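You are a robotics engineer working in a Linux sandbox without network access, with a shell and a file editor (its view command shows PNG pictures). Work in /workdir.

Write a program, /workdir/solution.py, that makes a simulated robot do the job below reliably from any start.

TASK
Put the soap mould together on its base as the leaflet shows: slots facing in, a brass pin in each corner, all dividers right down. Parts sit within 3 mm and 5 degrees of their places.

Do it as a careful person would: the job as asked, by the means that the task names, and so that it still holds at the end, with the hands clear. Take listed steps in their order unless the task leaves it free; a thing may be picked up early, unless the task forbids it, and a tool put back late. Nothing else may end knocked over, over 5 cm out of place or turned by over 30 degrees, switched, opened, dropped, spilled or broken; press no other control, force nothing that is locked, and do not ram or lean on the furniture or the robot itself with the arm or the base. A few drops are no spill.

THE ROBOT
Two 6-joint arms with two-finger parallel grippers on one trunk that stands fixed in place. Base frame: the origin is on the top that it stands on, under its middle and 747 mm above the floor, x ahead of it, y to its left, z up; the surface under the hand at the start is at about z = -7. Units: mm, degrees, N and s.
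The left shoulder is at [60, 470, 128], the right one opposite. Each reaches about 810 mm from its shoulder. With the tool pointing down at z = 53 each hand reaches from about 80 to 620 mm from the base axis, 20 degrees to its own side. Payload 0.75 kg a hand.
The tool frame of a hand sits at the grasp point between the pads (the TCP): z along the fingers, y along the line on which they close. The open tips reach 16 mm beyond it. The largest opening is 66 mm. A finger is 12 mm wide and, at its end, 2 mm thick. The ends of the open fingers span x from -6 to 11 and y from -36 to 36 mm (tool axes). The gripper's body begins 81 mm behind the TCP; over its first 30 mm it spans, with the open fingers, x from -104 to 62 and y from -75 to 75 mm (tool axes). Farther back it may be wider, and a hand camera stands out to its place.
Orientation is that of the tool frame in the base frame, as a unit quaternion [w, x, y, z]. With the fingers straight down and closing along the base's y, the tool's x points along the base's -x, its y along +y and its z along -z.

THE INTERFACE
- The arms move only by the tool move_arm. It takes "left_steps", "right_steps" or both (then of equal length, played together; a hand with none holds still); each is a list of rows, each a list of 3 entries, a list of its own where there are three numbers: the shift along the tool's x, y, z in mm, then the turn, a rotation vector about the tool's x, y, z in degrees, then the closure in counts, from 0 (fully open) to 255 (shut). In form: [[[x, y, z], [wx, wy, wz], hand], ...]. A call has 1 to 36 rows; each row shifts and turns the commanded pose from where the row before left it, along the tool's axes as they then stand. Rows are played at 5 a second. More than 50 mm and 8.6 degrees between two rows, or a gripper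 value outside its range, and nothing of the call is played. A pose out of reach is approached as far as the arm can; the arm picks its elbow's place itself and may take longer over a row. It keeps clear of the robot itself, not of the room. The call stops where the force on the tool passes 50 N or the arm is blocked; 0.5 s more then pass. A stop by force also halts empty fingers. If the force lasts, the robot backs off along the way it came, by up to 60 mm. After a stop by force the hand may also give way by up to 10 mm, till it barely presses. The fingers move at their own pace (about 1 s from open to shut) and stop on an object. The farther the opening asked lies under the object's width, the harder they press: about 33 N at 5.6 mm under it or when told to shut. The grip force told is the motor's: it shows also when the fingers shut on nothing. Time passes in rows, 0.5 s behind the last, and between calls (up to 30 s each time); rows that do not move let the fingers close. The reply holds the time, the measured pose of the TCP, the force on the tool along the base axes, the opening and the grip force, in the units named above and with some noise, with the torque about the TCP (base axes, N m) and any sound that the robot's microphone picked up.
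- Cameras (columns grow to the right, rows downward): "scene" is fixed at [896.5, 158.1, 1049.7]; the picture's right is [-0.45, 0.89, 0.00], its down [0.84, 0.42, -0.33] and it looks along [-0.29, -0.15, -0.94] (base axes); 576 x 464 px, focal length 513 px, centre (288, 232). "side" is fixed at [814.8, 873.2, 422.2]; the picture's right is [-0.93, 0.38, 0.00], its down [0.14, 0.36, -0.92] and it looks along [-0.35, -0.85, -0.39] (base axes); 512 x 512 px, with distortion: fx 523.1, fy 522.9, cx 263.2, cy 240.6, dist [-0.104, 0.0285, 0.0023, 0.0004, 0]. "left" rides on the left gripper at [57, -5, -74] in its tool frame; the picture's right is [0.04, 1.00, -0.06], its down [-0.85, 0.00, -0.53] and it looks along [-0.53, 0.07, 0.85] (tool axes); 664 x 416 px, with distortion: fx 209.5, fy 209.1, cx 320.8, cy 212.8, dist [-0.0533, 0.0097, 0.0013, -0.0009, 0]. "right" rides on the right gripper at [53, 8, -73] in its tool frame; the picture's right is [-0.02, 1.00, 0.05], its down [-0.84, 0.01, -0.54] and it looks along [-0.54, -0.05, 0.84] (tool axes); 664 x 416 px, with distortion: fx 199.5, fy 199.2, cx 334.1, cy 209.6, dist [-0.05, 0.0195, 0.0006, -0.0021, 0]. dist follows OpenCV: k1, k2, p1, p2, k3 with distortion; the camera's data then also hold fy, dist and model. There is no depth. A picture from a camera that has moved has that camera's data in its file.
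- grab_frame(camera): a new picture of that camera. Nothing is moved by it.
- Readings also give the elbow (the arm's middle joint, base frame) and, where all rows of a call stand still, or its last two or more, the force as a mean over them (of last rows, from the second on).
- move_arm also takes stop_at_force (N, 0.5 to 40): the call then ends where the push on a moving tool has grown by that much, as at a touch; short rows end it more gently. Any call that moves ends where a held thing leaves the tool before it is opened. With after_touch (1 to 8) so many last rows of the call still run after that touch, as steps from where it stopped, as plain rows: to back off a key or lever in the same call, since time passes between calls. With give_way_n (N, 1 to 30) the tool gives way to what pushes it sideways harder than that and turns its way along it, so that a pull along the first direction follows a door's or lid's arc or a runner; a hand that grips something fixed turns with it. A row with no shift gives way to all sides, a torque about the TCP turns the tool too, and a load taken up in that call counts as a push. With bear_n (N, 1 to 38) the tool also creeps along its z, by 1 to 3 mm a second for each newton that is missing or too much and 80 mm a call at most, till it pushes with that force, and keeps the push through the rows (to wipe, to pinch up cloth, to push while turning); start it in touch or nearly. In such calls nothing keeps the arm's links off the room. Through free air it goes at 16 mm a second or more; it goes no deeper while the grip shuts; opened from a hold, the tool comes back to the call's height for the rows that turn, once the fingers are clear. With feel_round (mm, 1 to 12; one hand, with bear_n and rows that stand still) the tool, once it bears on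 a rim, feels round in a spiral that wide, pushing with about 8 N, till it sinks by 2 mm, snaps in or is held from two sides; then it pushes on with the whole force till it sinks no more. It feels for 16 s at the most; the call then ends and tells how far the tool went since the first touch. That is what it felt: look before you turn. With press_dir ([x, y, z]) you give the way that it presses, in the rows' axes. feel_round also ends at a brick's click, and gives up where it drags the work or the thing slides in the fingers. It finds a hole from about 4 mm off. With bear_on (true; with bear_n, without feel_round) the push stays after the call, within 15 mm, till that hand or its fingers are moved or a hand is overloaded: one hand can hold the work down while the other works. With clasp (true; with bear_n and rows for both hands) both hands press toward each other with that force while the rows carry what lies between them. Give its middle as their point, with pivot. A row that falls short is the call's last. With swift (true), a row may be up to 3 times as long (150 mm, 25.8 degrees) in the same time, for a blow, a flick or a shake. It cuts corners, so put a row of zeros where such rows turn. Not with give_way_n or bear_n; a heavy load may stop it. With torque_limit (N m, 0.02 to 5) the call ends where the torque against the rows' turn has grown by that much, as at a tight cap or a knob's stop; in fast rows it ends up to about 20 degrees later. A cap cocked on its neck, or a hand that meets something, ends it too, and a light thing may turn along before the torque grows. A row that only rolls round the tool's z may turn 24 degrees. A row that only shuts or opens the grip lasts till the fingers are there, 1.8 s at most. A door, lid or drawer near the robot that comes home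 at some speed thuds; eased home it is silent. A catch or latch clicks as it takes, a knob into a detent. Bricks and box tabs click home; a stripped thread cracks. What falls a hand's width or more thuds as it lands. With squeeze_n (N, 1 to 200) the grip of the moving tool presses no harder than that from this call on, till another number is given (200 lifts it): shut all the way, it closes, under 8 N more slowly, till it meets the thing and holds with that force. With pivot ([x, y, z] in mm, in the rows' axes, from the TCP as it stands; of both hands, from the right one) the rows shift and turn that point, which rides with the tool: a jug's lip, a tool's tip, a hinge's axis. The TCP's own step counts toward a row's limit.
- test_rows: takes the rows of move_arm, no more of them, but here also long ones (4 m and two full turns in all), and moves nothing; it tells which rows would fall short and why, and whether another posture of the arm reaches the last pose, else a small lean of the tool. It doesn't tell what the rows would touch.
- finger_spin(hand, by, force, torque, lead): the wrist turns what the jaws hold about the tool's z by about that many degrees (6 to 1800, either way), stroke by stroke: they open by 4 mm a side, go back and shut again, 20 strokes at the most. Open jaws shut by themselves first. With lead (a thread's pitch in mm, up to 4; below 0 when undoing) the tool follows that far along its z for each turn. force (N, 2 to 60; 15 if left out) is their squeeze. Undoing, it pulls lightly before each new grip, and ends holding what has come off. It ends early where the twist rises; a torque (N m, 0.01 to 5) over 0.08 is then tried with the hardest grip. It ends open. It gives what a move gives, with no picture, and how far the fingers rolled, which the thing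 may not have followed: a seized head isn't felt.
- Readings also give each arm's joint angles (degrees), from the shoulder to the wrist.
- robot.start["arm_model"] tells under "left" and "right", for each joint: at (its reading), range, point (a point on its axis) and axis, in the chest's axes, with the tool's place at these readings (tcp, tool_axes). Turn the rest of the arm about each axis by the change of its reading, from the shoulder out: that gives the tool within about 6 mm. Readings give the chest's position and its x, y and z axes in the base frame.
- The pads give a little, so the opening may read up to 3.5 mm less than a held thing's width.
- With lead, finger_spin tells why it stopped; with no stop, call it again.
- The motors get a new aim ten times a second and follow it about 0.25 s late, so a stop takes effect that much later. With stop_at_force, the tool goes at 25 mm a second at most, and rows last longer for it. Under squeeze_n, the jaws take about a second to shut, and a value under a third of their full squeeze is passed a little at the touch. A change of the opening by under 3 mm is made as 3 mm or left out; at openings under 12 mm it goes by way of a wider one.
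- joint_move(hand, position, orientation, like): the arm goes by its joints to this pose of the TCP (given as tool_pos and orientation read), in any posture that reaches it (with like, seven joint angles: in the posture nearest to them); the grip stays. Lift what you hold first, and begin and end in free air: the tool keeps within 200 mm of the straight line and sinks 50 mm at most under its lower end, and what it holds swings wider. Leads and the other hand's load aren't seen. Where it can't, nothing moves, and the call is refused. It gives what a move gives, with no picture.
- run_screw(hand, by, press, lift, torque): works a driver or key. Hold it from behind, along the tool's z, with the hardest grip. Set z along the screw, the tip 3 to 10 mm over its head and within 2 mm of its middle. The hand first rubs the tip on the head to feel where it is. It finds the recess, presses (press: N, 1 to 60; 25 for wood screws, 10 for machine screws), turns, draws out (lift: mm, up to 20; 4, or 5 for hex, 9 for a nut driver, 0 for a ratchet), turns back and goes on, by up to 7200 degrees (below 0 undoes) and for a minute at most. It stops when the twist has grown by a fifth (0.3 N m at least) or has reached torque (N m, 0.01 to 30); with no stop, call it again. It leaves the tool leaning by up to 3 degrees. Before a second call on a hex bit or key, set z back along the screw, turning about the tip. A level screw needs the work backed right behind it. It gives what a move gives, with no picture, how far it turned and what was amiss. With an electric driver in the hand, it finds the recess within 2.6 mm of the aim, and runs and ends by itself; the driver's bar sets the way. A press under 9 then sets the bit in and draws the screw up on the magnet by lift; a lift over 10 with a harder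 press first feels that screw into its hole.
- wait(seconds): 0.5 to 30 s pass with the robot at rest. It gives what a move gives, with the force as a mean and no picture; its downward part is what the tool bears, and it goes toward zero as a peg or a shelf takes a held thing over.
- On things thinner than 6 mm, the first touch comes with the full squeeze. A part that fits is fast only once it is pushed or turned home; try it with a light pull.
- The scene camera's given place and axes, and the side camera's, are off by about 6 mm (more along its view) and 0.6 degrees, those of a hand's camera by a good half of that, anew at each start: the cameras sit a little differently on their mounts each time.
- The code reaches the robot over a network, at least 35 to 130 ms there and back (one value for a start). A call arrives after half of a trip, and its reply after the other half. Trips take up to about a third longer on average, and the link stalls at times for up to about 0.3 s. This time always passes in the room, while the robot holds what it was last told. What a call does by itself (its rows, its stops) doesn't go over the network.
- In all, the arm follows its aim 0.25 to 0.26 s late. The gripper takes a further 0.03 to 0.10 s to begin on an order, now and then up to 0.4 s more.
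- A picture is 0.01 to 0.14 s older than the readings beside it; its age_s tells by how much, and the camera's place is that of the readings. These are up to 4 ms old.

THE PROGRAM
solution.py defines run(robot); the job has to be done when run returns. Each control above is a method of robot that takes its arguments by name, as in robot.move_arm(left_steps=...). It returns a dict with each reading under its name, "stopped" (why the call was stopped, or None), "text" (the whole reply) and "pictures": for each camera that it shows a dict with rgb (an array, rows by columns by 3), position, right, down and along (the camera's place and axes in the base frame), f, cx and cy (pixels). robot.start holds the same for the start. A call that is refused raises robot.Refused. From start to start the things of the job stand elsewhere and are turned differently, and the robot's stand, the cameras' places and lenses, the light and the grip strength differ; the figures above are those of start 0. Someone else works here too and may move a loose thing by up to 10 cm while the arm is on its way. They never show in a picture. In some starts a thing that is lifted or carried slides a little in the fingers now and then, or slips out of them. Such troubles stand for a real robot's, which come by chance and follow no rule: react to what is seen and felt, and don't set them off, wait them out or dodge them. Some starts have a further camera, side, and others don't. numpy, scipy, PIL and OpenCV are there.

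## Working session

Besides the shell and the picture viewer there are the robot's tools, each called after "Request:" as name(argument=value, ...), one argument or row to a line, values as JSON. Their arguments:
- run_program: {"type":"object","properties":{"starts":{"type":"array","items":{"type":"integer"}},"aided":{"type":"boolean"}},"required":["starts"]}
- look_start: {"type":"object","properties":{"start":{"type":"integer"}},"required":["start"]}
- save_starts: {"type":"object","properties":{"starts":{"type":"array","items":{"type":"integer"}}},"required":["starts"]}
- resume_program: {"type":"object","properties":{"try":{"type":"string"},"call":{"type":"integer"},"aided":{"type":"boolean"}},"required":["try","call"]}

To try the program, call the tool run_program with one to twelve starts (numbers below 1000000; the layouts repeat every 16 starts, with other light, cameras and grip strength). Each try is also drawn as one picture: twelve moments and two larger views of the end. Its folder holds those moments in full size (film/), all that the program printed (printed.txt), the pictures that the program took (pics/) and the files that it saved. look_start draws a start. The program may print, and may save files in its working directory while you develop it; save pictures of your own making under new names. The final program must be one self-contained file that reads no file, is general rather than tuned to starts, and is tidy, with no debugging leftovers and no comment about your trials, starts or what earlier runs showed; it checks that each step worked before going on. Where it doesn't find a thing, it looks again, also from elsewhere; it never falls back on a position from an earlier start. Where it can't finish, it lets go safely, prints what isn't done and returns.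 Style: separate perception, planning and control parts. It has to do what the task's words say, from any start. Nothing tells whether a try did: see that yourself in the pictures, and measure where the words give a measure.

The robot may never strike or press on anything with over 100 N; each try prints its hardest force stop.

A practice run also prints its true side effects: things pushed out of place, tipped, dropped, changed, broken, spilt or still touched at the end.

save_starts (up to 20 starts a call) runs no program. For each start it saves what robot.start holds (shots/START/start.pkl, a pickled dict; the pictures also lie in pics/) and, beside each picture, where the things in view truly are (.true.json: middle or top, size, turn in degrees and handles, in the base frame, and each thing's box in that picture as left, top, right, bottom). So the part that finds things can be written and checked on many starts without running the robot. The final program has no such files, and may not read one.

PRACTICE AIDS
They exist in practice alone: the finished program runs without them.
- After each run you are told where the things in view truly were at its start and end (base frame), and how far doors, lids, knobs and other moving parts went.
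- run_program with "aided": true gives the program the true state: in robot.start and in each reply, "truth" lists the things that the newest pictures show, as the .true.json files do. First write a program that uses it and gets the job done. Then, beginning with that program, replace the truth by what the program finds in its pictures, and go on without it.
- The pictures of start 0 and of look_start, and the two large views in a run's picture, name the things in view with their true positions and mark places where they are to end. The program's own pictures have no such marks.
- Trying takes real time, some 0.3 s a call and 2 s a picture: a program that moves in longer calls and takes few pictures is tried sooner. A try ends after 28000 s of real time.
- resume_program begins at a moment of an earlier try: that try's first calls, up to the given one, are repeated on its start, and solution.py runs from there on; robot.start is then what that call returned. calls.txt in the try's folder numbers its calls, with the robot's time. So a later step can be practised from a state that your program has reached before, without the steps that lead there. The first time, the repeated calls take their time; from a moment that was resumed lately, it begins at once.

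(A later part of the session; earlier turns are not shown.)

```bash
cd /workdir && cat src/a_geometry.py src/b_models.py
```

```text
"""Assembles the soap mould: long walls, short walls, corner pins, long divider, cross dividers.

The file has five parts: geometry and part models, perception, planning, control and the job itself.
Lengths are in mm and angles in degrees.
"""
import copy
import itertools
from collections import namedtuple
from dataclasses import dataclass, replace
from functools import cache, cached_property

import cv2
import numpy as np
from scipy.optimize import least_squares
from scipy.spatial import ConvexHull
from scipy.spatial.transform import Rotation

# ======================================================================================================
# Geometry
# ======================================================================================================

UP = np.array([0.0, 0.0, 1.0])


def unit(v):
    v = np.asarray(v, float)
    return v / (np.linalg.norm(v, axis=-1, keepdims=True) + 1e-12)


def frame(rotation, origin=(0, 0, 0)):
    """A pose as a 4 x 4 matrix. Like most helpers here, it also takes whole arrays of them."""
    pose = np.zeros(np.broadcast_shapes(np.shape(rotation)[:-2], np.shape(origin)[:-1]) + (4, 4))
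    pose[..., :3, :3], pose[..., :3, 3], pose[..., 3, 3] = rotation, origin, 1
    return pose


def move(vector):
    return frame(np.eye(3), vector)


def shift(x=0.0, y=0.0, z=0.0):
    return move(np.stack(np.broadcast_arrays(x, y, z), -1))


def turn(axis, degrees):
    """A rotation about the x, y or z axis."""
    i, j = {'x': (1, 2), 'y': (2, 0), 'z': (0, 1)}[axis]
    c, s = np.cos(np.radians(degrees)), np.sin(np.radians(degrees))
    pose = np.tile(np.eye(4), c.shape + (1, 1))
    pose[..., i, i], pose[..., i, j], pose[..., j, i], pose[..., j, j] = c, -s, s, c
    return pose


def inverse(pose):
    return np.linalg.inv(pose)


def apply(pose, points):
    points = np.asarray(points, float)
    origin = pose[..., :3, 3] if points.ndim == 1 else pose[..., None, :3, 3]
    return points @ np.swapaxes(pose[..., :3, :3], -1, -2) + origin


def from_twist(twist):
    twist = np.array(twist, float)
    return frame(Rotation.from_rotvec(twist[..., 3:], degrees=True).as_matrix(), twist[..., :3])


def to_twist(pose):
    return np.concatenate([pose[..., :3, 3], Rotation.from_matrix(pose[..., :3, :3]).as_rotvec(degrees=True)], -1)


def between(start, end, shares):
    """Poses on the straight way from one pose to another."""
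    return start @ from_twist(np.multiply.outer(shares, to_twist(inverse(start) @ end)))


def combinations(*values):
    """One flat array for each list of values, together running through all their combinations."""
    return [a.ravel() for a in np.meshgrid(*values, indexing='ij')]


def length(v):
    return np.linalg.norm(v, axis=-1)


def angle_between(a, b):
    return np.degrees(np.arccos(np.clip(np.sum(unit(a) * unit(b), axis=-1), -1, 1)))


def wrap(degrees, period=360.0):
    return (degrees + period / 2) % period - period / 2


def heading(pose):
    return np.degrees(np.arctan2(pose[..., 1, 0], pose[..., 0, 0]))


def align(a, b):
    """The smallest rotation that takes direction a to direction b."""
    return from_twist(np.r_[0, 0, 0, unit(np.cross(a, b)) * angle_between(a, b)])


WOOD, WHITE, BLUE, RED, BRASS, HOLE, BLACK, PAPER, TABLE = range(9)


class Solid:
    """A convex body between two outlines with equally many corners."""

    def __init__(self, lower, upper, material):
        lower, upper = np.asarray(lower, float), np.asarray(upper, float)
        n = len(lower)
        self.material = material
        self.corners = np.vstack([lower, upper])
        faces = [[i, (i + 1) % n, (i + 1) % n + n, i + n] for i in range(n)]
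        faces += [list(range(n)), list(range(n, 2 * n))]
        middle = self.corners.mean(0)
        planes = []
        for face in faces:
            p = self.corners[face] - self.corners[face].mean(0)
            normal = unit(np.cross(p, np.roll(p, -1, 0)).sum(0))
            normal *= np.sign(normal @ (self.corners[face[0]] - middle))
            planes.append(np.r_[normal, normal @ self.corners[face[0]]])
        self.planes = np.array(planes)
        links = [link for i in range(n) for link in (
            (i, (i + 1) % n, i, n), (i + n, (i + 1) % n + n, i, n + 1), (i, i + n, i, (i - 1) % n))]
        self.edges = np.array([[self.corners[a], self.corners[b], self.planes[f, :3], self.planes[g, :3]]
                               for a, b, f, g in links])


def prism(outline, axis, low, high, material):
    """An outline drawn out along an axis; its coordinates are the two other axes, in order."""
    k = 'xyz'.index(axis)
    outline = np.asarray(outline, float)
    return Solid(np.insert(outline, k, low, 1), np.insert(outline, k, high, 1), material)


def box(x, y, z, material):
    return prism([(x[0], y[0]), (x[1], y[0]), (x[1], y[1]), (x[0], y[1])], 'z', z[0], z[1], material)


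def cone(x, y, z, radii, material, sides=16):
    a = np.arange(sides) * 2 * np.pi / sides
    rings = [np.c_[x + r * np.cos(a), y + r * np.sin(a), np.full(sides, h)] for r, h in zip(radii, z)]
    return Solid(rings[0], rings[1], material)


class Shape:
    """A union of convex solids."""

    def __init__(self, solids, scale=1.0):
        self.solids = [s.corners * scale for s in solids]
        self.planes = np.vstack([s.planes for s in solids]) * [1, 1, 1, scale]
        counts = [len(s.planes) for s in solids]
        self.first = np.cumsum([0] + counts[:-1])
        self.owner = np.repeat(np.arange(len(solids)), counts)
        self.materials = np.array([s.material for s in solids])
        self.edges = np.vstack([s.edges for s in solids]) * np.array([scale, scale, 1, 1])[:, None]
        self.corners = np.vstack(self.solids)
        self.low, self.high = self.corners.min(0), self.corners.max(0)
        self.centre = (self.low + self.high) / 2

    @cached_property
    def edge_points(self):
        """Points on the real edges (no seams), with their tangents and the normals on both sides."""
        start, end, first, second = self.edges.transpose(1, 0, 2)
        counts = np.ceil(np.linalg.norm(end - start, axis=1) / 1.5).astype(int)
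        edge = np.repeat(np.arange(len(counts)), counts)
        tangents = (end - start)[edge] / counts[edge, None]
        points = start[edge] + tangents * (np.concatenate([np.arange(n) for n in counts]) + 0.5)[:, None]
        first, second = first[edge], second[edge]
        cosine = (first * second).sum(1, keepdims=True)
        beside = [points + 0.02 * a - 0.04 * unit(b - cosine * a) for a, b in ((first, second), (second, first))]
        a, b, beyond = (self.distance(p) < 0 for p in beside + [points + 0.02 * (first + second)])
        real = ~(a | b) | ((a ^ b) & beyond)
        return points[real], tangents[real], first[real], second[real]

    def cast(self, origin, rays):
        """Which rays hit the shape, and their depth, material and face normal there."""
        with np.errstate(divide='ignore', invalid='ignore'):
            a, b = (self.low - origin) / rays, (self.high - origin) / rays
            leave = np.maximum(a, b).min(1)
            near = np.flatnonzero((np.minimum(a, b).max(1) <= leave) & (leave > 0))
            if not len(near):
                return near, np.zeros(0), near, np.zeros((0, 3))
            slope = self.planes[:, :3] @ rays[near].T
            t = (self.planes[:, 3] - self.planes[:, :3] @ origin)[:, None] / slope
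        entering = np.where(slope < 0, t, -np.inf)
        enter = np.maximum.reduceat(entering, self.first)
        leave = np.minimum.reduceat(np.where(slope >= 0, t, np.inf), self.first)
        enter[~((enter < leave) & (enter > 0))] = np.inf
        solid, depth = enter.argmin(0), enter.min(0)
        face = np.where(self.owner[:, None] == solid, entering, -np.inf).argmax(0)
        hit = np.isfinite(depth)
        return near[hit], depth[hit], self.materials[solid[hit]], self.planes[face[hit], :3]

    def distance(self, points):
        """A lower bound on each point's distance from the shape; negative inside."""
        gaps = self.planes[:, :3] @ points.T - self.planes[:, 3:]
        return np.maximum.reduceat(gaps, self.first).min(0)


# ======================================================================================================
# Models: the mould's parts at their nominal size, the hand and the arm
# ======================================================================================================

BASE, WALL_BOARD, PIN_BOARD, LEAFLET = 'base', 'wall board', 'pin board', 'leaflet'
LONG_WALL, SHORT_WALL, PIN = 'long wall', 'short wall', 'pin'
LONG_DIVIDER, CROSS_DIVIDER = 'long divider', 'cross divider'
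WALLS, DIVIDERS = (LONG_WALL, SHORT_WALL), (LONG_DIVIDER, CROSS_DIVIDER)

# A part's frame lies under its middle, x along it and z up; a wall's slots face +y.
# The frames of the base and the boards lie on the face that the walls stand on.
THICKNESS = {BASE: 32.7, WALL_BOARD: 12.0, PIN_BOARD: 12.0, LEAFLET: 0.0}
SLOTS = 45.2 * np.array([-1.5, -0.5, 0.5, 1.5])
WALL_TOP, LUG_TOP, LINER_TOP = 46.0, 22.5, 5.0
PIN_NECK, PIN_TOP, HEAD_RADIUS = 57.3, 71.0, 9.1
HEAD_MIDDLE = (PIN_NECK + PIN_TOP) / 2
LEAFLET_SLOPE = 63.0
PIN_STOCK = np.array([(95, y, 0.5) for y in (-75, -25, 25, 75)])

# Half the length, half the thickness and the height of each flat part's top face.
SLABS = {LONG_WALL: (112.7, 8, WALL_TOP), SHORT_WALL: (82, 8, WALL_TOP),
         LONG_DIVIDER: (116.5, 2, 40.7), CROSS_DIVIDER: (69.4, 2, 40.5)}

# The places of the parts on the base, as x, y, z and heading, in the leaflet's order.
SEATS = {
    LONG_WALL: [(0, -74, 0, 0), (0, 74, 0, 180)],
    SHORT_WALL: [(121, 0, 0, 90), (-121, 0, 0, -90)],
    PIN: [(x, y, WALL_TOP - PIN_NECK, 0) for x in (-121, 121) for y in (-74, 74)],
    LONG_DIVIDER: [(0, 0, LINER_TOP, 0)],
    CROSS_DIVIDER: [(x, 0, LINER_TOP, 90) for x in SLOTS],
}

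# How far over its place a part first meets what guides it, and the kind of part that this guide is.
ENTRY = {LONG_WALL: 7.3, SHORT_WALL: LUG_TOP, PIN: PIN_NECK, LONG_DIVIDER: 41.0, CROSS_DIVIDER: 41.0}
GUIDE = {LONG_WALL: None, SHORT_WALL: LONG_WALL, PIN: SHORT_WALL, LONG_DIVIDER: SHORT_WALL, CROSS_DIVIDER: LONG_WALL}


def hole(x, y, z):
    return cone(x, y, (z - 1, z + 0.05), (3.7, 3.7), HOLE, 12)


def comb(half, slots, y, z, mouth, material):
    """The teeth that remain between upright slots with flared mouths."""
    teeth = []
    for a, b in itertools.pairwise([None, *slots, None]):
        left = [(-half, z[1]), (-half, z[0])] if a is None else [
            (a + 4.5, z[1]), (a + 2.6, z[1] - mouth), (a + 2.6, z[0])]
        right = [(half, z[0]), (half, z[1])] if b is None else [
            (b - 2.6, z[0]), (b - 2.6, z[1] - mouth), (b - 4.5, z[1])]
        teeth.append(prism(left + right, 'y', *y, material))
    return teeth


def wall_solids(body, end, slots, lug):
    solids = [box((-body, body), (-8, 4), (0, WALL_TOP), WOOD)] + comb(body, slots, (4, 8), (0, WALL_TOP), 6, WOOD)
    for k in (1, -1):
        solids += [box((k * body, k * end), (-8, 8), lug, WOOD), hole(k * (end - 8), 0, lug[1])]
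    return solids


def base_solids():
    solids = [box((-150, 150), (-100, 100), (2 - THICKNESS[BASE], 0), RED),
              box((-112.5, 112.5), (-65.5, 65.5), (-1, LINER_TOP), WHITE)]
    for k in (1, -1):
        for axis, foot, half in (('x', 83, 141), ('y', 130, 86)):
            rim = [(k * foot, 0), (k * (foot + 11), 0), (k * (foot + 11), 7.3), (k * (foot + 3), 7.3)]
            solids.append(prism(rim, axis, -half, half, RED))
    return solids + [hole(x, y, 0) for x, y, _, _ in SEATS[PIN]]


def leaflet_solids():
    """An A3 sheet that leans back from its foot edge, which runs along x."""
    depth, height = 297 * np.cos(np.radians(LEAFLET_SLOPE)), 297 * np.sin(np.radians(LEAFLET_SLOPE))
    return [prism([(a * depth, a * height), (a * depth + 3, a * height), (b * depth + 3, b * height),
                   (b * depth, b * height)], 'x', -210, 210, PAPER)
            for a, b in itertools.pairwise(np.linspace(0, 1, 15))]


def make_shapes(scale):
    tab = [(-20, 40.5), (20, 40.5), (20, 54.5), (16, 58.5), (-16, 58.5), (-20, 54.5)]
    solids = {
        BASE: base_solids(),
        WALL_BOARD: [box((-135, 135), (-115, 115), (-10.5, 0), BLUE)],
        PIN_BOARD: [box((-125, 125), (-95, 95), (-10.5, 0), BLUE), box((82, 108), (-90, 90), (0, 28.5), BLUE)]
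        + [hole(x, y, 28.5) for x, y, _ in PIN_STOCK]
        + [box((x + 3 * k, x + 8 * k), (y - 6, y + 6), (0, 14), BLUE)
           for x, y, k in itertools.product((-100, -55, -10, 35), (-47, 47), (1, -1))],
        LONG_WALL: wall_solids(112.7, 129, SLOTS, (0, LUG_TOP)),
        SHORT_WALL: wall_solids(65.6, 82, [0], (LUG_TOP + 1, WALL_TOP)),
        PIN: [cone(0, 0, z, radii, BRASS) for z, radii in (
            ((0, 6), (1, 2.8)), ((6, PIN_NECK), (2.8, 2.8)), ((PIN_NECK, 69.4), (HEAD_RADIUS, HEAD_RADIUS)),
            ((69.4, PIN_TOP), (HEAD_RADIUS, 7.5)))],
        LONG_DIVIDER: [box((-116.5, 116.5), (-2, 2), (0, 19.5), WHITE)]
        + comb(116.5, SLOTS, (-2, 2), (19.5, 40.7), 4.3, WHITE),
        CROSS_DIVIDER: [box((k * 2.9, k * 69.4), (-2, 2), (0, 20), WHITE) for k in (1, -1)]
        + [box((-69.4, 69.4), (-2, 2), (20, 40.5), WHITE), prism(tab, 'y', -2, 2, WHITE)],
    }
    return {LEAFLET: Shape(leaflet_solids())} | {kind: Shape(s, scale) for kind, s in solids.items()}


FULL_OPENING = 66.0
FINGERTIP = 14.5
PAD = np.array([3.4, 0.0, 8.5])
POINTING_DOWN = turn('y', 180)

# Balls (x, y, z, radius) that together cover a hand.
HAND_BALLS = np.array([(3.4, 0, 9, 7), (2, 0, -3, 11), (1, 0, -20, 17), (0, 0, -42, 30), (0, 0, -68, 36),
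                       (0, 52, -93, 28), (0, -52, -93, 28), (0, 0, -105, 42), (54, 0, -84, 25), (-55, 0, -115, 34),
                       (-92, 0, -112, 28), (0, 0, -145, 44), (0, 0, -195, 44)])


def finger_solids(width, sections):
    """Both fingers, from cross-sections: z, the span in x and the span in y beyond the pad."""
    def ring(side, z, x, y):
        return [(x[i], side * (width / 2 + y[j]), z) for i, j in ((0, 0), (1, 0), (1, 1), (0, 1))]
    return [Solid(ring(side, *a), ring(side, *b), BLACK) for side in (1, -1) for a, b in itertools.pairwise(sections)]


@cache
def fingertip_shape(width):
    """The straight-edged ends of the fingers."""
    return Shape(finger_solids(width, [(FINGERTIP, (-1.5, 8.3), (-0.5, 0.7)), (-40, (-19.6, 19.6), (4, 23.5))]))


def whole_fingers(width):
    return finger_solids(width, [(FINGERTIP, (-1.5, 8.3), (0, 1.5)), (-22, (-14, 16), (2, 16.5)),
                                 (-36, (-25, 26), (2, 23)), (-50, (-25, 26), (2, 27)), (-81, (-18, 18), (0, 32))])


def palm_solids():
    """The rail, the camera, the bracket across from it and the wrist."""
    rail = [(-20, -75), (20, -75), (33, -40), (33, 40), (20, 75), (-20, 75), (-33, 40), (-33, -40)]
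    return [prism(rail, 'z', -106, -81, BLACK),
            prism([(30, -81), (44, -66), (66, -66), (74, -86), (60, -102), (30, -106)], 'y', -20, 20, BLACK),
            prism([(-30, -88), (-104, -93), (-116, -118), (-70, -148), (-30, -140)], 'y', -23, 23, BLACK),
            cone(0, 0, (-225, -100), (42, 42), BLACK, 8)]


@cache
def hand_shape(width):
    return Shape(whole_fingers(width) + palm_solids())


def skin(solids, spacing):
    """Points spread over the faces of convex solids."""
    points = []
    for solid in solids:
        lower, upper = np.split(solid.corners, 2)
        hubs = [np.broadcast_to(ring.mean(0), ring.shape) for ring in (lower, upper)]
        for a, b in itertools.pairwise([hubs[0], lower, upper, hubs[1]]):
            for ring in np.linspace(a, b, int(2 * length(b - a).max() / spacing) + 2):
                points += [np.linspace(p, q, int(2 * length(q - p) / spacing) + 2)
                           for p, q in zip(ring, np.roll(ring, 1, 0))]
    points = np.vstack([solid.corners for solid in solids] + points)
    return points[np.unique(np.floor(points / spacing), axis=0, return_index=True)[1]]


class Linkage:
    """The kinematics of one arm."""

    UPPER_ARM, FOREARM, HAND, CRANK = 305.9, 300.0, 199.7, 11.3

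    def __init__(self, shoulder):
        self.shoulder = np.asarray(shoulder, float)

    def frames(self, joints):
        """The frames behind the six joints; the last is the tool's."""
        q = np.moveaxis(joints, -1, 0)
        links = [move(self.shoulder) @ turn('z', q[0]), turn('y', q[1] + self.CRANK),
                 shift(z=self.UPPER_ARM) @ turn('y', q[2] - self.CRANK), shift(z=self.FOREARM) @ turn('z', q[3]),
                 turn('y', q[4]), turn('z', q[5]) @ shift(z=self.HAND)]
        return list(itertools.accumulate(links, np.matmul))

    def tool(self, joints):
        return self.frames(joints)[-1]

    def jacobian(self, joints):
        """The tool's shift and turn for one degree of each joint."""
        frames = np.array(self.frames(joints))
        axes = frames[np.arange(6), :3, [2, 1, 1, 2, 1, 2]]
        return np.hstack([np.radians(np.cross(axes, frames[-1, :3, 3] - frames[:, :3, 3])), axes]).T

    def wrist(self, tool):
        """Where the wrist is, seen from the shoulder."""
        return tool[..., :3, 3] - self.HAND * tool[..., :3, 2] - self.shoulder

    def joints(self, tool):
        """The joint angles for a tool pose; out of reach, the arm comes out straight."""
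        x, y, z = np.moveaxis(self.wrist(tool), -1, 0)
        a, b = self.UPPER_ARM, self.FOREARM
        swing = np.arctan2(y, x)
        bend = np.arccos(np.clip((x * x + y * y + z * z - a * a - b * b) / (2 * a * b), -1, 1))
        lean = np.arctan2(np.hypot(x, y), z) - np.arctan2(b * np.sin(bend), a + b * np.cos(bend))
        cs, ss, cp, sp = (f(angle)[..., None] for angle in (swing, lean + bend) for f in (np.cos, np.sin))
        outward = cs * tool[..., 0, :3] + ss * tool[..., 1, :3]
        across = cs * tool[..., 1, :3] - ss * tool[..., 0, :3]
        under, along = cp * outward - sp * tool[..., 2, :3], sp * outward + cp * tool[..., 2, :3]
        angles = [swing, lean, bend, np.arctan2(across[..., 2], under[..., 2]),
                  np.arccos(np.clip(along[..., 2], -1, 1)), np.arctan2(along[..., 1], -along[..., 0])]
        return np.degrees(np.stack(angles, -1)) + [0, -self.CRANK, self.CRANK, 0, 0, 0]
```

```bash
cd /workdir && cat src/c_vision.py src/d_calibration.py
```

```text
# ======================================================================================================
# Perception: fitting the models' edges to pictures
# ======================================================================================================

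# Typical colour of each material: on a face that looks up, and on a side.
PALETTE = np.array([[(226, 186, 135), (140, 105, 68)], [(238, 236, 236), (165, 162, 160)],
                    [(78, 104, 136), (44, 58, 76)], [(120, 72, 64), (70, 38, 32)],
                    [(215, 165, 68), (140, 105, 38)], [(42, 32, 26), (42, 32, 26)],
                    [(42, 40, 40), (42, 40, 40)], [(175, 165, 152), (165, 155, 142)],
                    [(185, 155, 110), (185, 155, 110)]], np.float32)


def tone(rgb):
    """Log brightness and two log colour ratios: steps in them do not depend on exposure or cast."""
    log = np.log(np.asarray(rgb, np.float32) + 14)
    return log @ np.array([[1 / 3, 1.8, 0], [1 / 3, -1.8, -1.5], [1 / 3, 0, 1.5]], np.float32)


def likeness(step, expected):
    """How well a tone step across an edge agrees with the expected one, from 0 to 1."""
    size = np.sqrt((expected ** 2).sum(-1)) + 1e-3
    along = (step * expected).sum(-1) / size
    across = np.maximum((step ** 2).sum(-1) - along ** 2, 0)
    strength = np.clip(along / (0.08 + 0.5 * size), 0, 1)
    return strength ** 2 * np.exp(-across / (2 * (0.06 + 0.42 * np.abs(along)) ** 2))


def lookup(image, pixels):
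    if not len(pixels):
        return np.zeros(pixels.shape[:-1] + image.shape[2:], image.dtype)
    flat = np.ascontiguousarray(pixels, np.float32).reshape(len(pixels), -1, 2)
    found = cv2.remap(image, flat, None, cv2.INTER_LINEAR, borderMode=cv2.BORDER_REPLICATE)
    return found.reshape(pixels.shape[:-1] + image.shape[2:])


class Node:
    """Something with a pose, which may ride on another node and may have a shape."""

    def __init__(self, kind, pose, shape=None, parent=None):
        self.kind, self.shape, self.parent = kind, shape, parent
        self.pose = pose

    @property
    def pose(self):
        return self.local if self.parent is None else self.parent.pose @ self.local

    @pose.setter
    def pose(self, pose):
        self.local = pose if self.parent is None else inverse(self.parent.pose) @ pose

    @property
    def centre(self):
        return self.pose[:3, 3] if self.shape is None else apply(self.pose, self.shape.centre)

    def ride_on(self, parent):
        pose = self.pose
        self.parent = parent
        self.pose = pose

    def follows(self, other):
        return self is other or (self.parent is not None and self.parent.follows(other))


class Freedom:
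    """How far a node may be from where it is believed to be: six spreads, in a frame of choice."""

    def __init__(self, node, spread, axes=None):
        self.node, self.spread = node, np.array(spread, float)
        axes = frame(node.pose[:3, :3], node.centre) if axes is None else axes
        self.offset = inverse(node.pose) @ axes
        self.start = node.local
        self.twist = np.zeros(6)

    def set(self, twist):
        self.twist = twist
        self.node.local = self.start @ self.offset @ from_twist(twist) @ inverse(self.offset)

    def motion(self, points):
        """How the points move with each of the six freedoms."""
        axes = self.node.pose @ self.offset
        directions = axes[:3, :3].T
        swing = np.cross(directions[None], (points - axes[:3, 3])[:, None]) * np.pi / 180
        return np.concatenate([np.broadcast_to(directions, swing.shape), swing], 1)


def camera_pose(picture):
    axes = np.array([picture['right'], picture['down'], picture['along']], float).T
    return frame(Rotation.from_matrix(axes).as_matrix(), picture['position'])


class View:
    """A picture, its lens and the node of its camera."""

    def __init__(self, picture, camera):
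        self.camera = camera
        self.rgb = cv2.GaussianBlur(np.asarray(picture['rgb'], np.float32), (0, 0), 0.6)
        self.tone = tone(self.rgb)
        self.size = np.array(self.rgb.shape[1::-1])
        self.focal = np.array([picture['f'], picture.get('fy', picture['f'])])
        self.middle = np.array([picture['cx'], picture['cy']]) - 0.5
        self.lens = np.array(picture.get('dist', np.zeros(5)), float)
        self.blind = np.zeros(self.rgb.shape[:2], np.uint8)

    def distort(self, flat):
        k1, k2, p1, p2, k3 = self.lens
        x, y = flat[..., 0], flat[..., 1]
        r = np.minimum(x * x + y * y, 5.0)
        gain = 1 + r * (k1 + r * (k2 + r * k3))
        return np.stack([x * gain + 2 * p1 * x * y + p2 * (r + 2 * x * x),
                         y * gain + 2 * p2 * x * y + p1 * (r + 2 * y * y)], -1) * self.focal + self.middle

    def project(self, points):
        local = apply(inverse(self.camera.pose), points)
        flat = np.clip(local[..., :2] / np.maximum(local[..., 2:], 1e-3), -5, 5)
        return self.distort(flat)

    def rays(self, pixels):
        flat = (pixels - self.middle) / self.focal
        for _ in range(8):
            flat = flat + (pixels - self.distort(flat)) / self.focal * 0.8
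        return unit(np.c_[flat, np.ones(len(flat))] @ self.camera.pose[:3, :3].T)

    def on_level(self, pixels, height):
        rays = self.rays(np.asarray(pixels, float))
        return self.eye + rays * (height - self.eye[2]) / np.minimum(rays[:, 2:], -1e-3)

    def sees(self, pixels):
        inside = ((pixels > 3) & (pixels < self.size - 4)).all(-1)
        index = np.clip(pixels, 0, self.size - 1).astype(int)
        return inside & (self.blind[index[..., 1], index[..., 0]] == 0)

    @property
    def eye(self):
        return self.camera.pose[:3, 3]

    @cached_property
    def segments(self):
        """The ends of the straight edges in brightness and in blueness."""
        planes = self.rgb.mean(2), np.clip(150 + 90 * self.tone[..., 2], 0, 255)
        found = [cv2.createLineSegmentDetector().detect(plane.astype(np.uint8))[0] for plane in planes]
        ends = np.vstack([np.zeros((0, 2, 2))] + [f.reshape(-1, 2, 2) for f in found if f is not None])
        return ends[self.sees(ends.mean(1)) & (length(ends[:, 1] - ends[:, 0]) > 12)].reshape(-1, 2)


class HandView(View):
    """A picture from a hand's camera, with the state of the arm that took it."""

    def __init__(self, picture, arm):
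        super().__init__(picture, Node('camera', np.eye(4), parent=arm.root))
        self.arm, self.reading, self.width = arm, arm.reading, arm.width
        self.place()

    def place(self):
        """Puts the camera where the arm's calibration has it, and masks the fingers."""
        tool = self.arm.root.pose @ self.arm.linkage.tool(self.reading + self.arm.offsets)
        self.camera.pose = tool @ self.arm.mount
        self.blind[:] = 0
        for solid in whole_fingers(self.width):
            pixels = self.project(apply(tool, solid.corners))
            cv2.fillConvexPoly(self.blind, cv2.convexHull(pixels.round().astype(np.int32)), 1)
        self.blind = cv2.dilate(self.blind, np.ones((7, 7), np.uint8))


def cast(bodies, eye, rays):
    """Depth, body index, material and face normal of what each ray meets first."""
    depth, index = np.full(len(rays), np.inf), np.full(len(rays), -1)
    material, normal = np.full(len(rays), TABLE), np.tile(UP, (len(rays), 1))
    for k, body in enumerate(bodies):
        pose = body.pose
        hit, t, stuff, face = body.shape.cast(apply(inverse(pose), eye), rays @ pose[:3, :3])
        nearer = t < depth[hit]
        hit = hit[nearer]
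        depth[hit], index[hit], material[hit] = t[nearer], k, stuff[nearer]
        normal[hit] = face[nearer] @ pose[:3, :3].T
    return depth, index, material, normal


def palette_in(view, bodies):
    """The materials' tones at this picture's exposure, with the table's taken from the picture."""
    grid = np.mgrid[8:view.size[0]:16, 8:view.size[1]:16].reshape(2, -1).T.astype(float)
    grid = grid[view.sees(grid)]
    _, _, material, normal = cast(bodies, view.eye, view.rays(grid))
    seen = lookup(view.rgb, grid)
    known = np.isin(material, (BLUE, RED, WOOD)) & (normal[:, 2] > 0.6)
    gain = np.median(seen[known].sum(1) / PALETTE[material[known], 0].sum(1)) if known.sum() > 10 else 1.0
    colours = np.minimum(PALETTE * np.clip(gain, 0.6, 1.8), 255)
    stands = np.reshape([body.centre for body in bodies if body.kind in THICKNESS], (-1, 1, 3))
    table = (material == TABLE) & (length(view.on_level(grid, 0) - stands) < 215).any(0)
    if table.sum() > 10:
        colours[TABLE] = 0.95 * np.median(seen[table], 0)
    return tone(colours)


class Outline:
    """Points on the bodies' visible edges in one view, with the tone step expected across each."""

    def __init__(self, view, bodies, wanted=None, spacing=4.0):
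        self.view, self.bodies = view, bodies
        found = [self._sample(view, body, k, spacing) for k, body in enumerate(bodies)
                 if wanted is None or body in wanted]
        points, tangents, owner = (np.concatenate(a) for a in zip(*found))
        sight = points - view.eye
        distance = np.linalg.norm(sight, axis=1)
        side = unit(np.cross(sight, tangents)) * distance[:, None] / view.focal[0]
        rays = unit(np.concatenate([sight + k * side for k in (-1.2, 1.2, -0.1, 0.1)]))
        depth, index, material, normal = (a.reshape((4, len(points)) + a.shape[1:])
                                          for a in cast(bodies, view.eye, rays))
        tones = palette_in(view, bodies)
        lit = np.clip(normal[..., 2:], 0, 1)
        shade = tones[material, 0] * lit + tones[material, 1] * (1 - lit)
        self.shiny = (material[:2] == BRASS).any(0)
        step = (shade[1] - shade[0]) * self.channels
        size = np.linalg.norm(step, axis=1)
        keep = (depth[2:].min(0) > distance - 2.5) & (index[2:] == owner).any(0) & (size > 0.12)
        keep &= ((shade[3] - shade[2]) * step).sum(1) > 0.5 * size ** 2
        self.points, self.side, self.owner, self.step = points, side, owner, step.astype(np.float32)
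        self.poses = [body.pose for body in bodies]
        self.restrict(keep)

    @staticmethod
    def _sample(view, body, index, spacing):
        points, tangents, first, second = body.shape.edge_points
        pose = body.pose
        sight = apply(inverse(pose), view.eye) - points
        a, b = (sight * first).sum(1) > 0, (sight * second).sum(1) > 0
        shown = (a ^ b) | (a & ((first * second).sum(1) < 0.85))
        points, tangents = apply(pose, points[shown]), tangents[shown] @ pose[:3, :3].T
        pixels = view.project(points)
        run = length(view.project(points + tangents) - pixels) * view.sees(pixels)
        chosen = np.diff(np.floor(np.cumsum(run) / spacing), prepend=0) > 0
        return points[chosen], tangents[chosen], np.full(chosen.sum(), index)

    def __len__(self):
        return len(self.points)

    @property
    def channels(self):
        """The tones that count at each point. Brass may be of any brightness, but is always yellow."""
        return np.where(self.shiny[:, None], np.float32([0, 0, 1]), np.float32(1))

    def restrict(self, keep):
        self.points, self.side, self.owner, self.step, self.shiny = (
            a[keep] for a in (self.points, self.side, self.owner, self.step, self.shiny))

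    def of(self, body):
        return self.owner == self.bodies.index(body)

    def update(self):
        """Follows the bodies' present poses; gives the points' pixels and the edges' normals there."""
        for k, body in enumerate(self.bodies):
            mine, pose = self.owner == k, body.pose
            self.points[mine] = apply(pose @ inverse(self.poses[k]), self.points[mine])
            self.poses[k] = pose
        pixels = self.view.project(self.points)
        along = np.cross(self.side, unit(self.points - self.view.eye))
        tangent = unit(self.view.project(self.points + along) - pixels)
        return pixels, np.c_[-tangent[:, 1], tangent[:, 0]]

    def flow(self, freedom):
        """Pixels that each point moves for a unit of each of the six freedoms."""
        moved = np.array([body.follows(freedom.node) for body in self.bodies], float)[self.owner]
        moved -= self.view.camera.follows(freedom.node)
        flow, mine = np.zeros((len(self), 6, 2)), moved != 0
        points = self.points[mine][:, None]
        nudged = points + 0.01 * freedom.motion(self.points[mine]) * moved[mine, None, None]
        flow[mine] = 100 * (self.view.project(nudged) - self.view.project(points))
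        return flow

    def candidates(self, reach):
        """For each point, offsets along its normal where the picture has an edge, and their merit."""
        pixels, normals = self.update()
        offsets = np.arange(-reach - 2, reach + 2.1, 0.5)
        line = pixels[:, None] + offsets[:, None] * normals[:, None]
        tangent = (normals[:, ::-1] * [1, -1])[:, None]
        profile = sum(lookup(self.view.rgb, line + k * tangent) for k in (-1, 0, 1)) / 3
        tones = tone(profile) * self.channels[:, None]
        profile[self.shiny] = 100 * tones[self.shiny]
        merit = likeness(tones[:, 7:-1] - tones[:, 1:-7], self.step[:, None])
        slope = np.linalg.norm(profile[:, 2:] - profile[:, :-2], axis=2)
        before, here, after = slope[:, 2:-4], slope[:, 3:-3], slope[:, 4:-2]
        peak = (here >= before) & (here > after) & (here > 3)
        fine = 0.25 * (before - after) / np.minimum(before - 2 * here + after, -1e-6)
        return offsets[4:-4] + np.where(peak, fine, 0), merit * peak, normals

    def support(self):
        """For each point, how well the picture shows an edge right there."""
        if not len(self):
            return np.zeros(0)
        offsets, merit, _ = self.candidates(2)
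        return (np.minimum(merit * 2.5, 1) * np.exp(-(offsets / 1.5) ** 4)).max(1)


def search(outlines, freedom, reach=24, tries=1500):
    """Coarse search, within `reach` pixels, for the pose of one node that suits the pictures best."""
    rng = np.random.default_rng(0)
    cell, half = max(1.0, reach / 16), min(16, int(reach))
    size = 2 * half + 1
    grid = np.mgrid[-half:half + 1, -half:half + 1].reshape(2, -1).T[:, ::-1] * cell
    patches, flows = [], []
    for outline in outlines:
        pixels, normals = outline.update()
        flow = outline.flow(freedom)
        mine = rng.permutation(np.flatnonzero(flow.any((1, 2))))[:360 // len(outlines)]
        if len(mine):
            spots, probe = pixels[mine, None] + grid, normals[mine, None] * (0.5 + cell * 0.7)
            step = lookup(outline.view.tone, spots + probe) - lookup(outline.view.tone, spots - probe)
            step *= outline.channels[mine, None]
            patches.append(likeness(step, outline.step[mine, None]).reshape(-1, size, size))
            flows.append(flow[mine] / cell)
    if not patches:
        return
    patches, flow = np.concatenate(patches), np.concatenate(flows).astype(np.float32)
    patches[:, [0, -1]] = patches[:, :, [0, -1]] = 0
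    first = np.arange(len(flow)) * size * size
    trials = rng.normal(size=(tries, 6)) * freedom.spread
    for blur, shrink in ((2.5, 0.35), (1.6, 0.18), (1.0, 0.1), (0.6, 0.05), (0.5, 0.0)):
        trials[0] = freedom.twist
        smooth = cv2.GaussianBlur(patches.reshape(-1, size), (0, 0), blur).ravel() * (0.6 + blur * 0.7)
        moves = np.tensordot((trials - freedom.twist).astype(np.float32), flow, (1, 1))
        cells = np.clip(moves + half + 0.5, 0, size - 1).astype(np.int32)
        score = smooth[first + cells[..., 1] * size + cells[..., 0]].mean(1)
        score -= 0.003 * ((trials / freedom.spread) ** 2).sum(1)
        best = trials[np.argsort(-score)[:20]]
        jitter = rng.normal(size=(400, 6)) * np.where(rng.random((400, 6)) < 0.1, 1.0, shrink)
        trials = np.vstack([best[:1], best, np.repeat(best, 20, 0) + jitter * freedom.spread])
    freedom.set(best[0])


def refine(outlines, freedoms, widths=(2.5, 1.8, 1.2, 0.9, 0.7)):
    """Robust least squares on the edges; gives the covariance that remains."""
    spread = np.concatenate([f.spread for f in freedoms])
    information = np.diag(spread ** -2)
    for width in widths:
        twist = np.concatenate([f.twist for f in freedoms])
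        rows = []
        for outline in filter(len, outlines):
            offsets, merit, normals = outline.candidates(np.ceil(2.5 * width))
            slopes = np.hstack([np.einsum('nkc,nc->nk', outline.flow(f), normals) for f in freedoms])
            contrast = np.clip(np.linalg.norm(outline.step, axis=1) / 0.8, 0.2, 1)
            rows.append((offsets, merit, slopes, contrast))
        if not rows:
            break
        offsets, merit, slopes, contrast = (np.concatenate(a) for a in zip(*rows))
        change = np.zeros(len(spread))
        for _ in range(4):
            vote = merit * np.exp(-0.5 * ((offsets - (slopes @ change)[:, None]) / width) ** 2)
            pick = np.arange(len(vote)), vote.argmax(1)
            weight = contrast * vote[pick] / (vote[pick] + 0.15) / (1 + width ** 2)
            information = (slopes.T * weight) @ slopes + np.diag(spread ** -2)
            change = np.linalg.solve(information, slopes.T @ (weight * offsets[pick]) - twist / spread ** 2)
        for freedom, value in zip(freedoms, (twist + change).reshape(-1, 6)):
            freedom.set(value)
    return np.linalg.inv(information)


# ======================================================================================================
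# Perception: calibrating the arms and the cameras on the things themselves
# ======================================================================================================

JOINT_SPREAD = np.array([1.2, 1.2, 1.2, 2.5, 1.5, 2.5])
MOUNT_SPREAD = np.array([2.5, 2.5, 3.5, 0.25, 0.25, 0.25])
FIXED_CAMERA_SPREAD = np.array([5.0, 5.0, 9.0, 0.5, 0.5, 0.5])


def whitening(covariance, floor):
    return np.linalg.cholesky(np.linalg.inv(covariance + np.diag(np.repeat(floor, 3) ** 2))).T


def mount_from_fingers(arm, views):
    """Where the hand's camera sits, going by the fingertips in its pictures, and how sure that is."""
    camera = Node('camera', arm.given_mount)
    freedom = Freedom(camera, MOUNT_SPREAD)
    bare = [copy.copy(view) for view in views]
    for view in bare:
        view.camera, view.blind = camera, np.zeros_like(view.blind)
    hands = [Node('fingers', np.eye(4), fingertip_shape(view.width)) for view in bare]
    for widths in ((8, 6, 4), (3, 2, 1.5, 1)):
        outlines = [Outline(view, [hand], spacing=3) for view, hand in zip(bare, hands)]
        for outline in outlines:
            outline.restrict(outline.points[:, 2] > -25)
        covariance = refine(outlines, [freedom], widths)
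    return freedom.twist, whitening(covariance, (0.4, 0.1))


def sightings(view, world, doubt):
    """The poses of the base and the boards as one camera sees them, each with its weight."""
    bodies = world.bodies
    camera = Freedom(view.camera, np.repeat(doubt, 3))
    search([Outline(view, bodies)], camera, reach=min(36, 10 + 10 * doubt[1]))
    refine([Outline(view, bodies)], [camera], (3, 2, 1.5))
    outline = Outline(view, bodies, spacing=3)
    shown = [body for body in world.stands if outline.of(body).sum() > 50]
    freedoms = [Freedom(body, np.repeat((8, 3), 3), body.pose) for body in shown]
    found = []
    if shown:
        covariance = refine([outline], freedoms)
        support = outline.support()
        for k, (body, freedom) in enumerate(zip(shown, freedoms)):
            if support[outline.of(body)].mean() > 0.4:
                block = covariance[6 * k:6 * k + 6, 6 * k:6 * k + 6]
                found.append((view, body, inverse(view.camera.pose) @ body.pose, whitening(4 * block, (0.4, 0.1))))
            freedom.set(np.zeros(6))
    return found


class Calibration:
    """The joints' offsets, the cameras' true places, the table's height and the size of the parts."""

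    def __init__(self, world, arms, fixed_views, hand_views):
        self.world, self.arms, self.fixed_views, self.hand_views = world, arms, fixed_views, hand_views
        self.given = np.array([arm.given_mount for arm in arms] + [view.camera.pose for view in fixed_views])
        priors = [mount_from_fingers(arm, [view for view in hand_views if view.arm is arm]) for arm in arms]
        priors += [(np.zeros(6), np.diag(1 / FIXED_CAMERA_SPREAD))] * len(fixed_views)
        self.expected, self.trust = (np.array(a) for a in zip(*priors))
        places = [(*body.pose[:2, 3], heading(body.pose)) for body in world.stands]
        self.values = np.r_[np.zeros(12), self.expected.ravel(), np.ravel(places), world.table, 100 * world.scale]

    def unpack(self, values):
        offsets, cameras, places, (table, percent) = np.split(values, [12, 12 + self.expected.size, -2])
        x, y, yaw = places.reshape(-1, 3).T
        tops = table + np.array([THICKNESS[body.kind] for body in self.world.stands]) * percent / 100
        return offsets.reshape(2, 6), cameras.reshape(-1, 6), shift(x, y, tops) @ turn('z', yaw), table, percent / 100

    def adopt(self):
        offsets, twists, poses, self.world.table, scale = self.unpack(self.values)
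        cameras = self.given @ from_twist(twists)
        self.world.resize(scale)
        for body, pose in zip(self.world.stands, poses):
            body.pose = pose
        for arm, offset, mount in zip(self.arms, offsets, cameras):
            arm.calibrate(offset, mount)
        for view, pose in zip(self.fixed_views, cameras[2:]):
            view.camera.pose = pose
        for view in self.hand_views:
            view.place()

    def solve(self, found):
        """Fits all values to the sightings; gives each sighting's misfit."""
        views, bodies, seen, weights = zip(*found)
        seen, weights = np.array(seen), np.array(weights)
        body_of = [self.world.stands.index(body) for body in bodies]
        camera_of = np.array([(self.arms + self.fixed_views).index(getattr(view, 'arm', view)) for view in views])
        readings = np.array([getattr(view, 'reading', np.zeros(6)) for view in views])

        def residuals(values):
            offsets, twists, poses, _, scale = self.unpack(values)
            cameras = (self.given @ from_twist(twists))[camera_of]
            for k, arm in enumerate(self.arms):
                mine = camera_of == k
                cameras[mine] = arm.linkage.tool(readings[mine] + offsets[k]) @ cameras[mine]
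            measured = cameras @ frame(seen[:, :3, :3], seen[:, :3, 3] * scale / self.world.scale)
            misfit = np.einsum('nij,nj->ni', weights, to_twist(inverse(measured) @ poses[body_of]))
            size = (misfit ** 2).sum(1, keepdims=True) / 16 + 1e-9
            return np.vstack([misfit * np.sqrt(np.log1p(size) / size), offsets / JOINT_SPREAD,
                              np.einsum('nij,nj->ni', self.trust, twists - self.expected)]).ravel()

        result = least_squares(residuals, self.values, x_scale='jac', ftol=1e-4, max_nfev=40)
        self.values = result.x
        return length(result.fun.reshape(-1, 6)[:len(found)])

    def run(self):
        """Calibrates; tells whether enough pictures of each hand agree with the outcome."""
        self.adopt()
        for doubt in ((10, 3), (4, 1), (1.5, 0.4)):
            found = [s for view in self.fixed_views for s in sightings(view, self.world, (2, 0.2))]
            found += [s for view in self.hand_views for s in sightings(view, self.world, doubt)]
            if not found:
                return False
            misfit = self.solve(found)
            self.adopt()
        agreeing = {sighting[0] for sighting, size in zip(found, misfit) if size < 5}
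        return all(sum(view.arm is arm and view in agreeing for view in self.hand_views) >= 5 for arm in self.arms)
```

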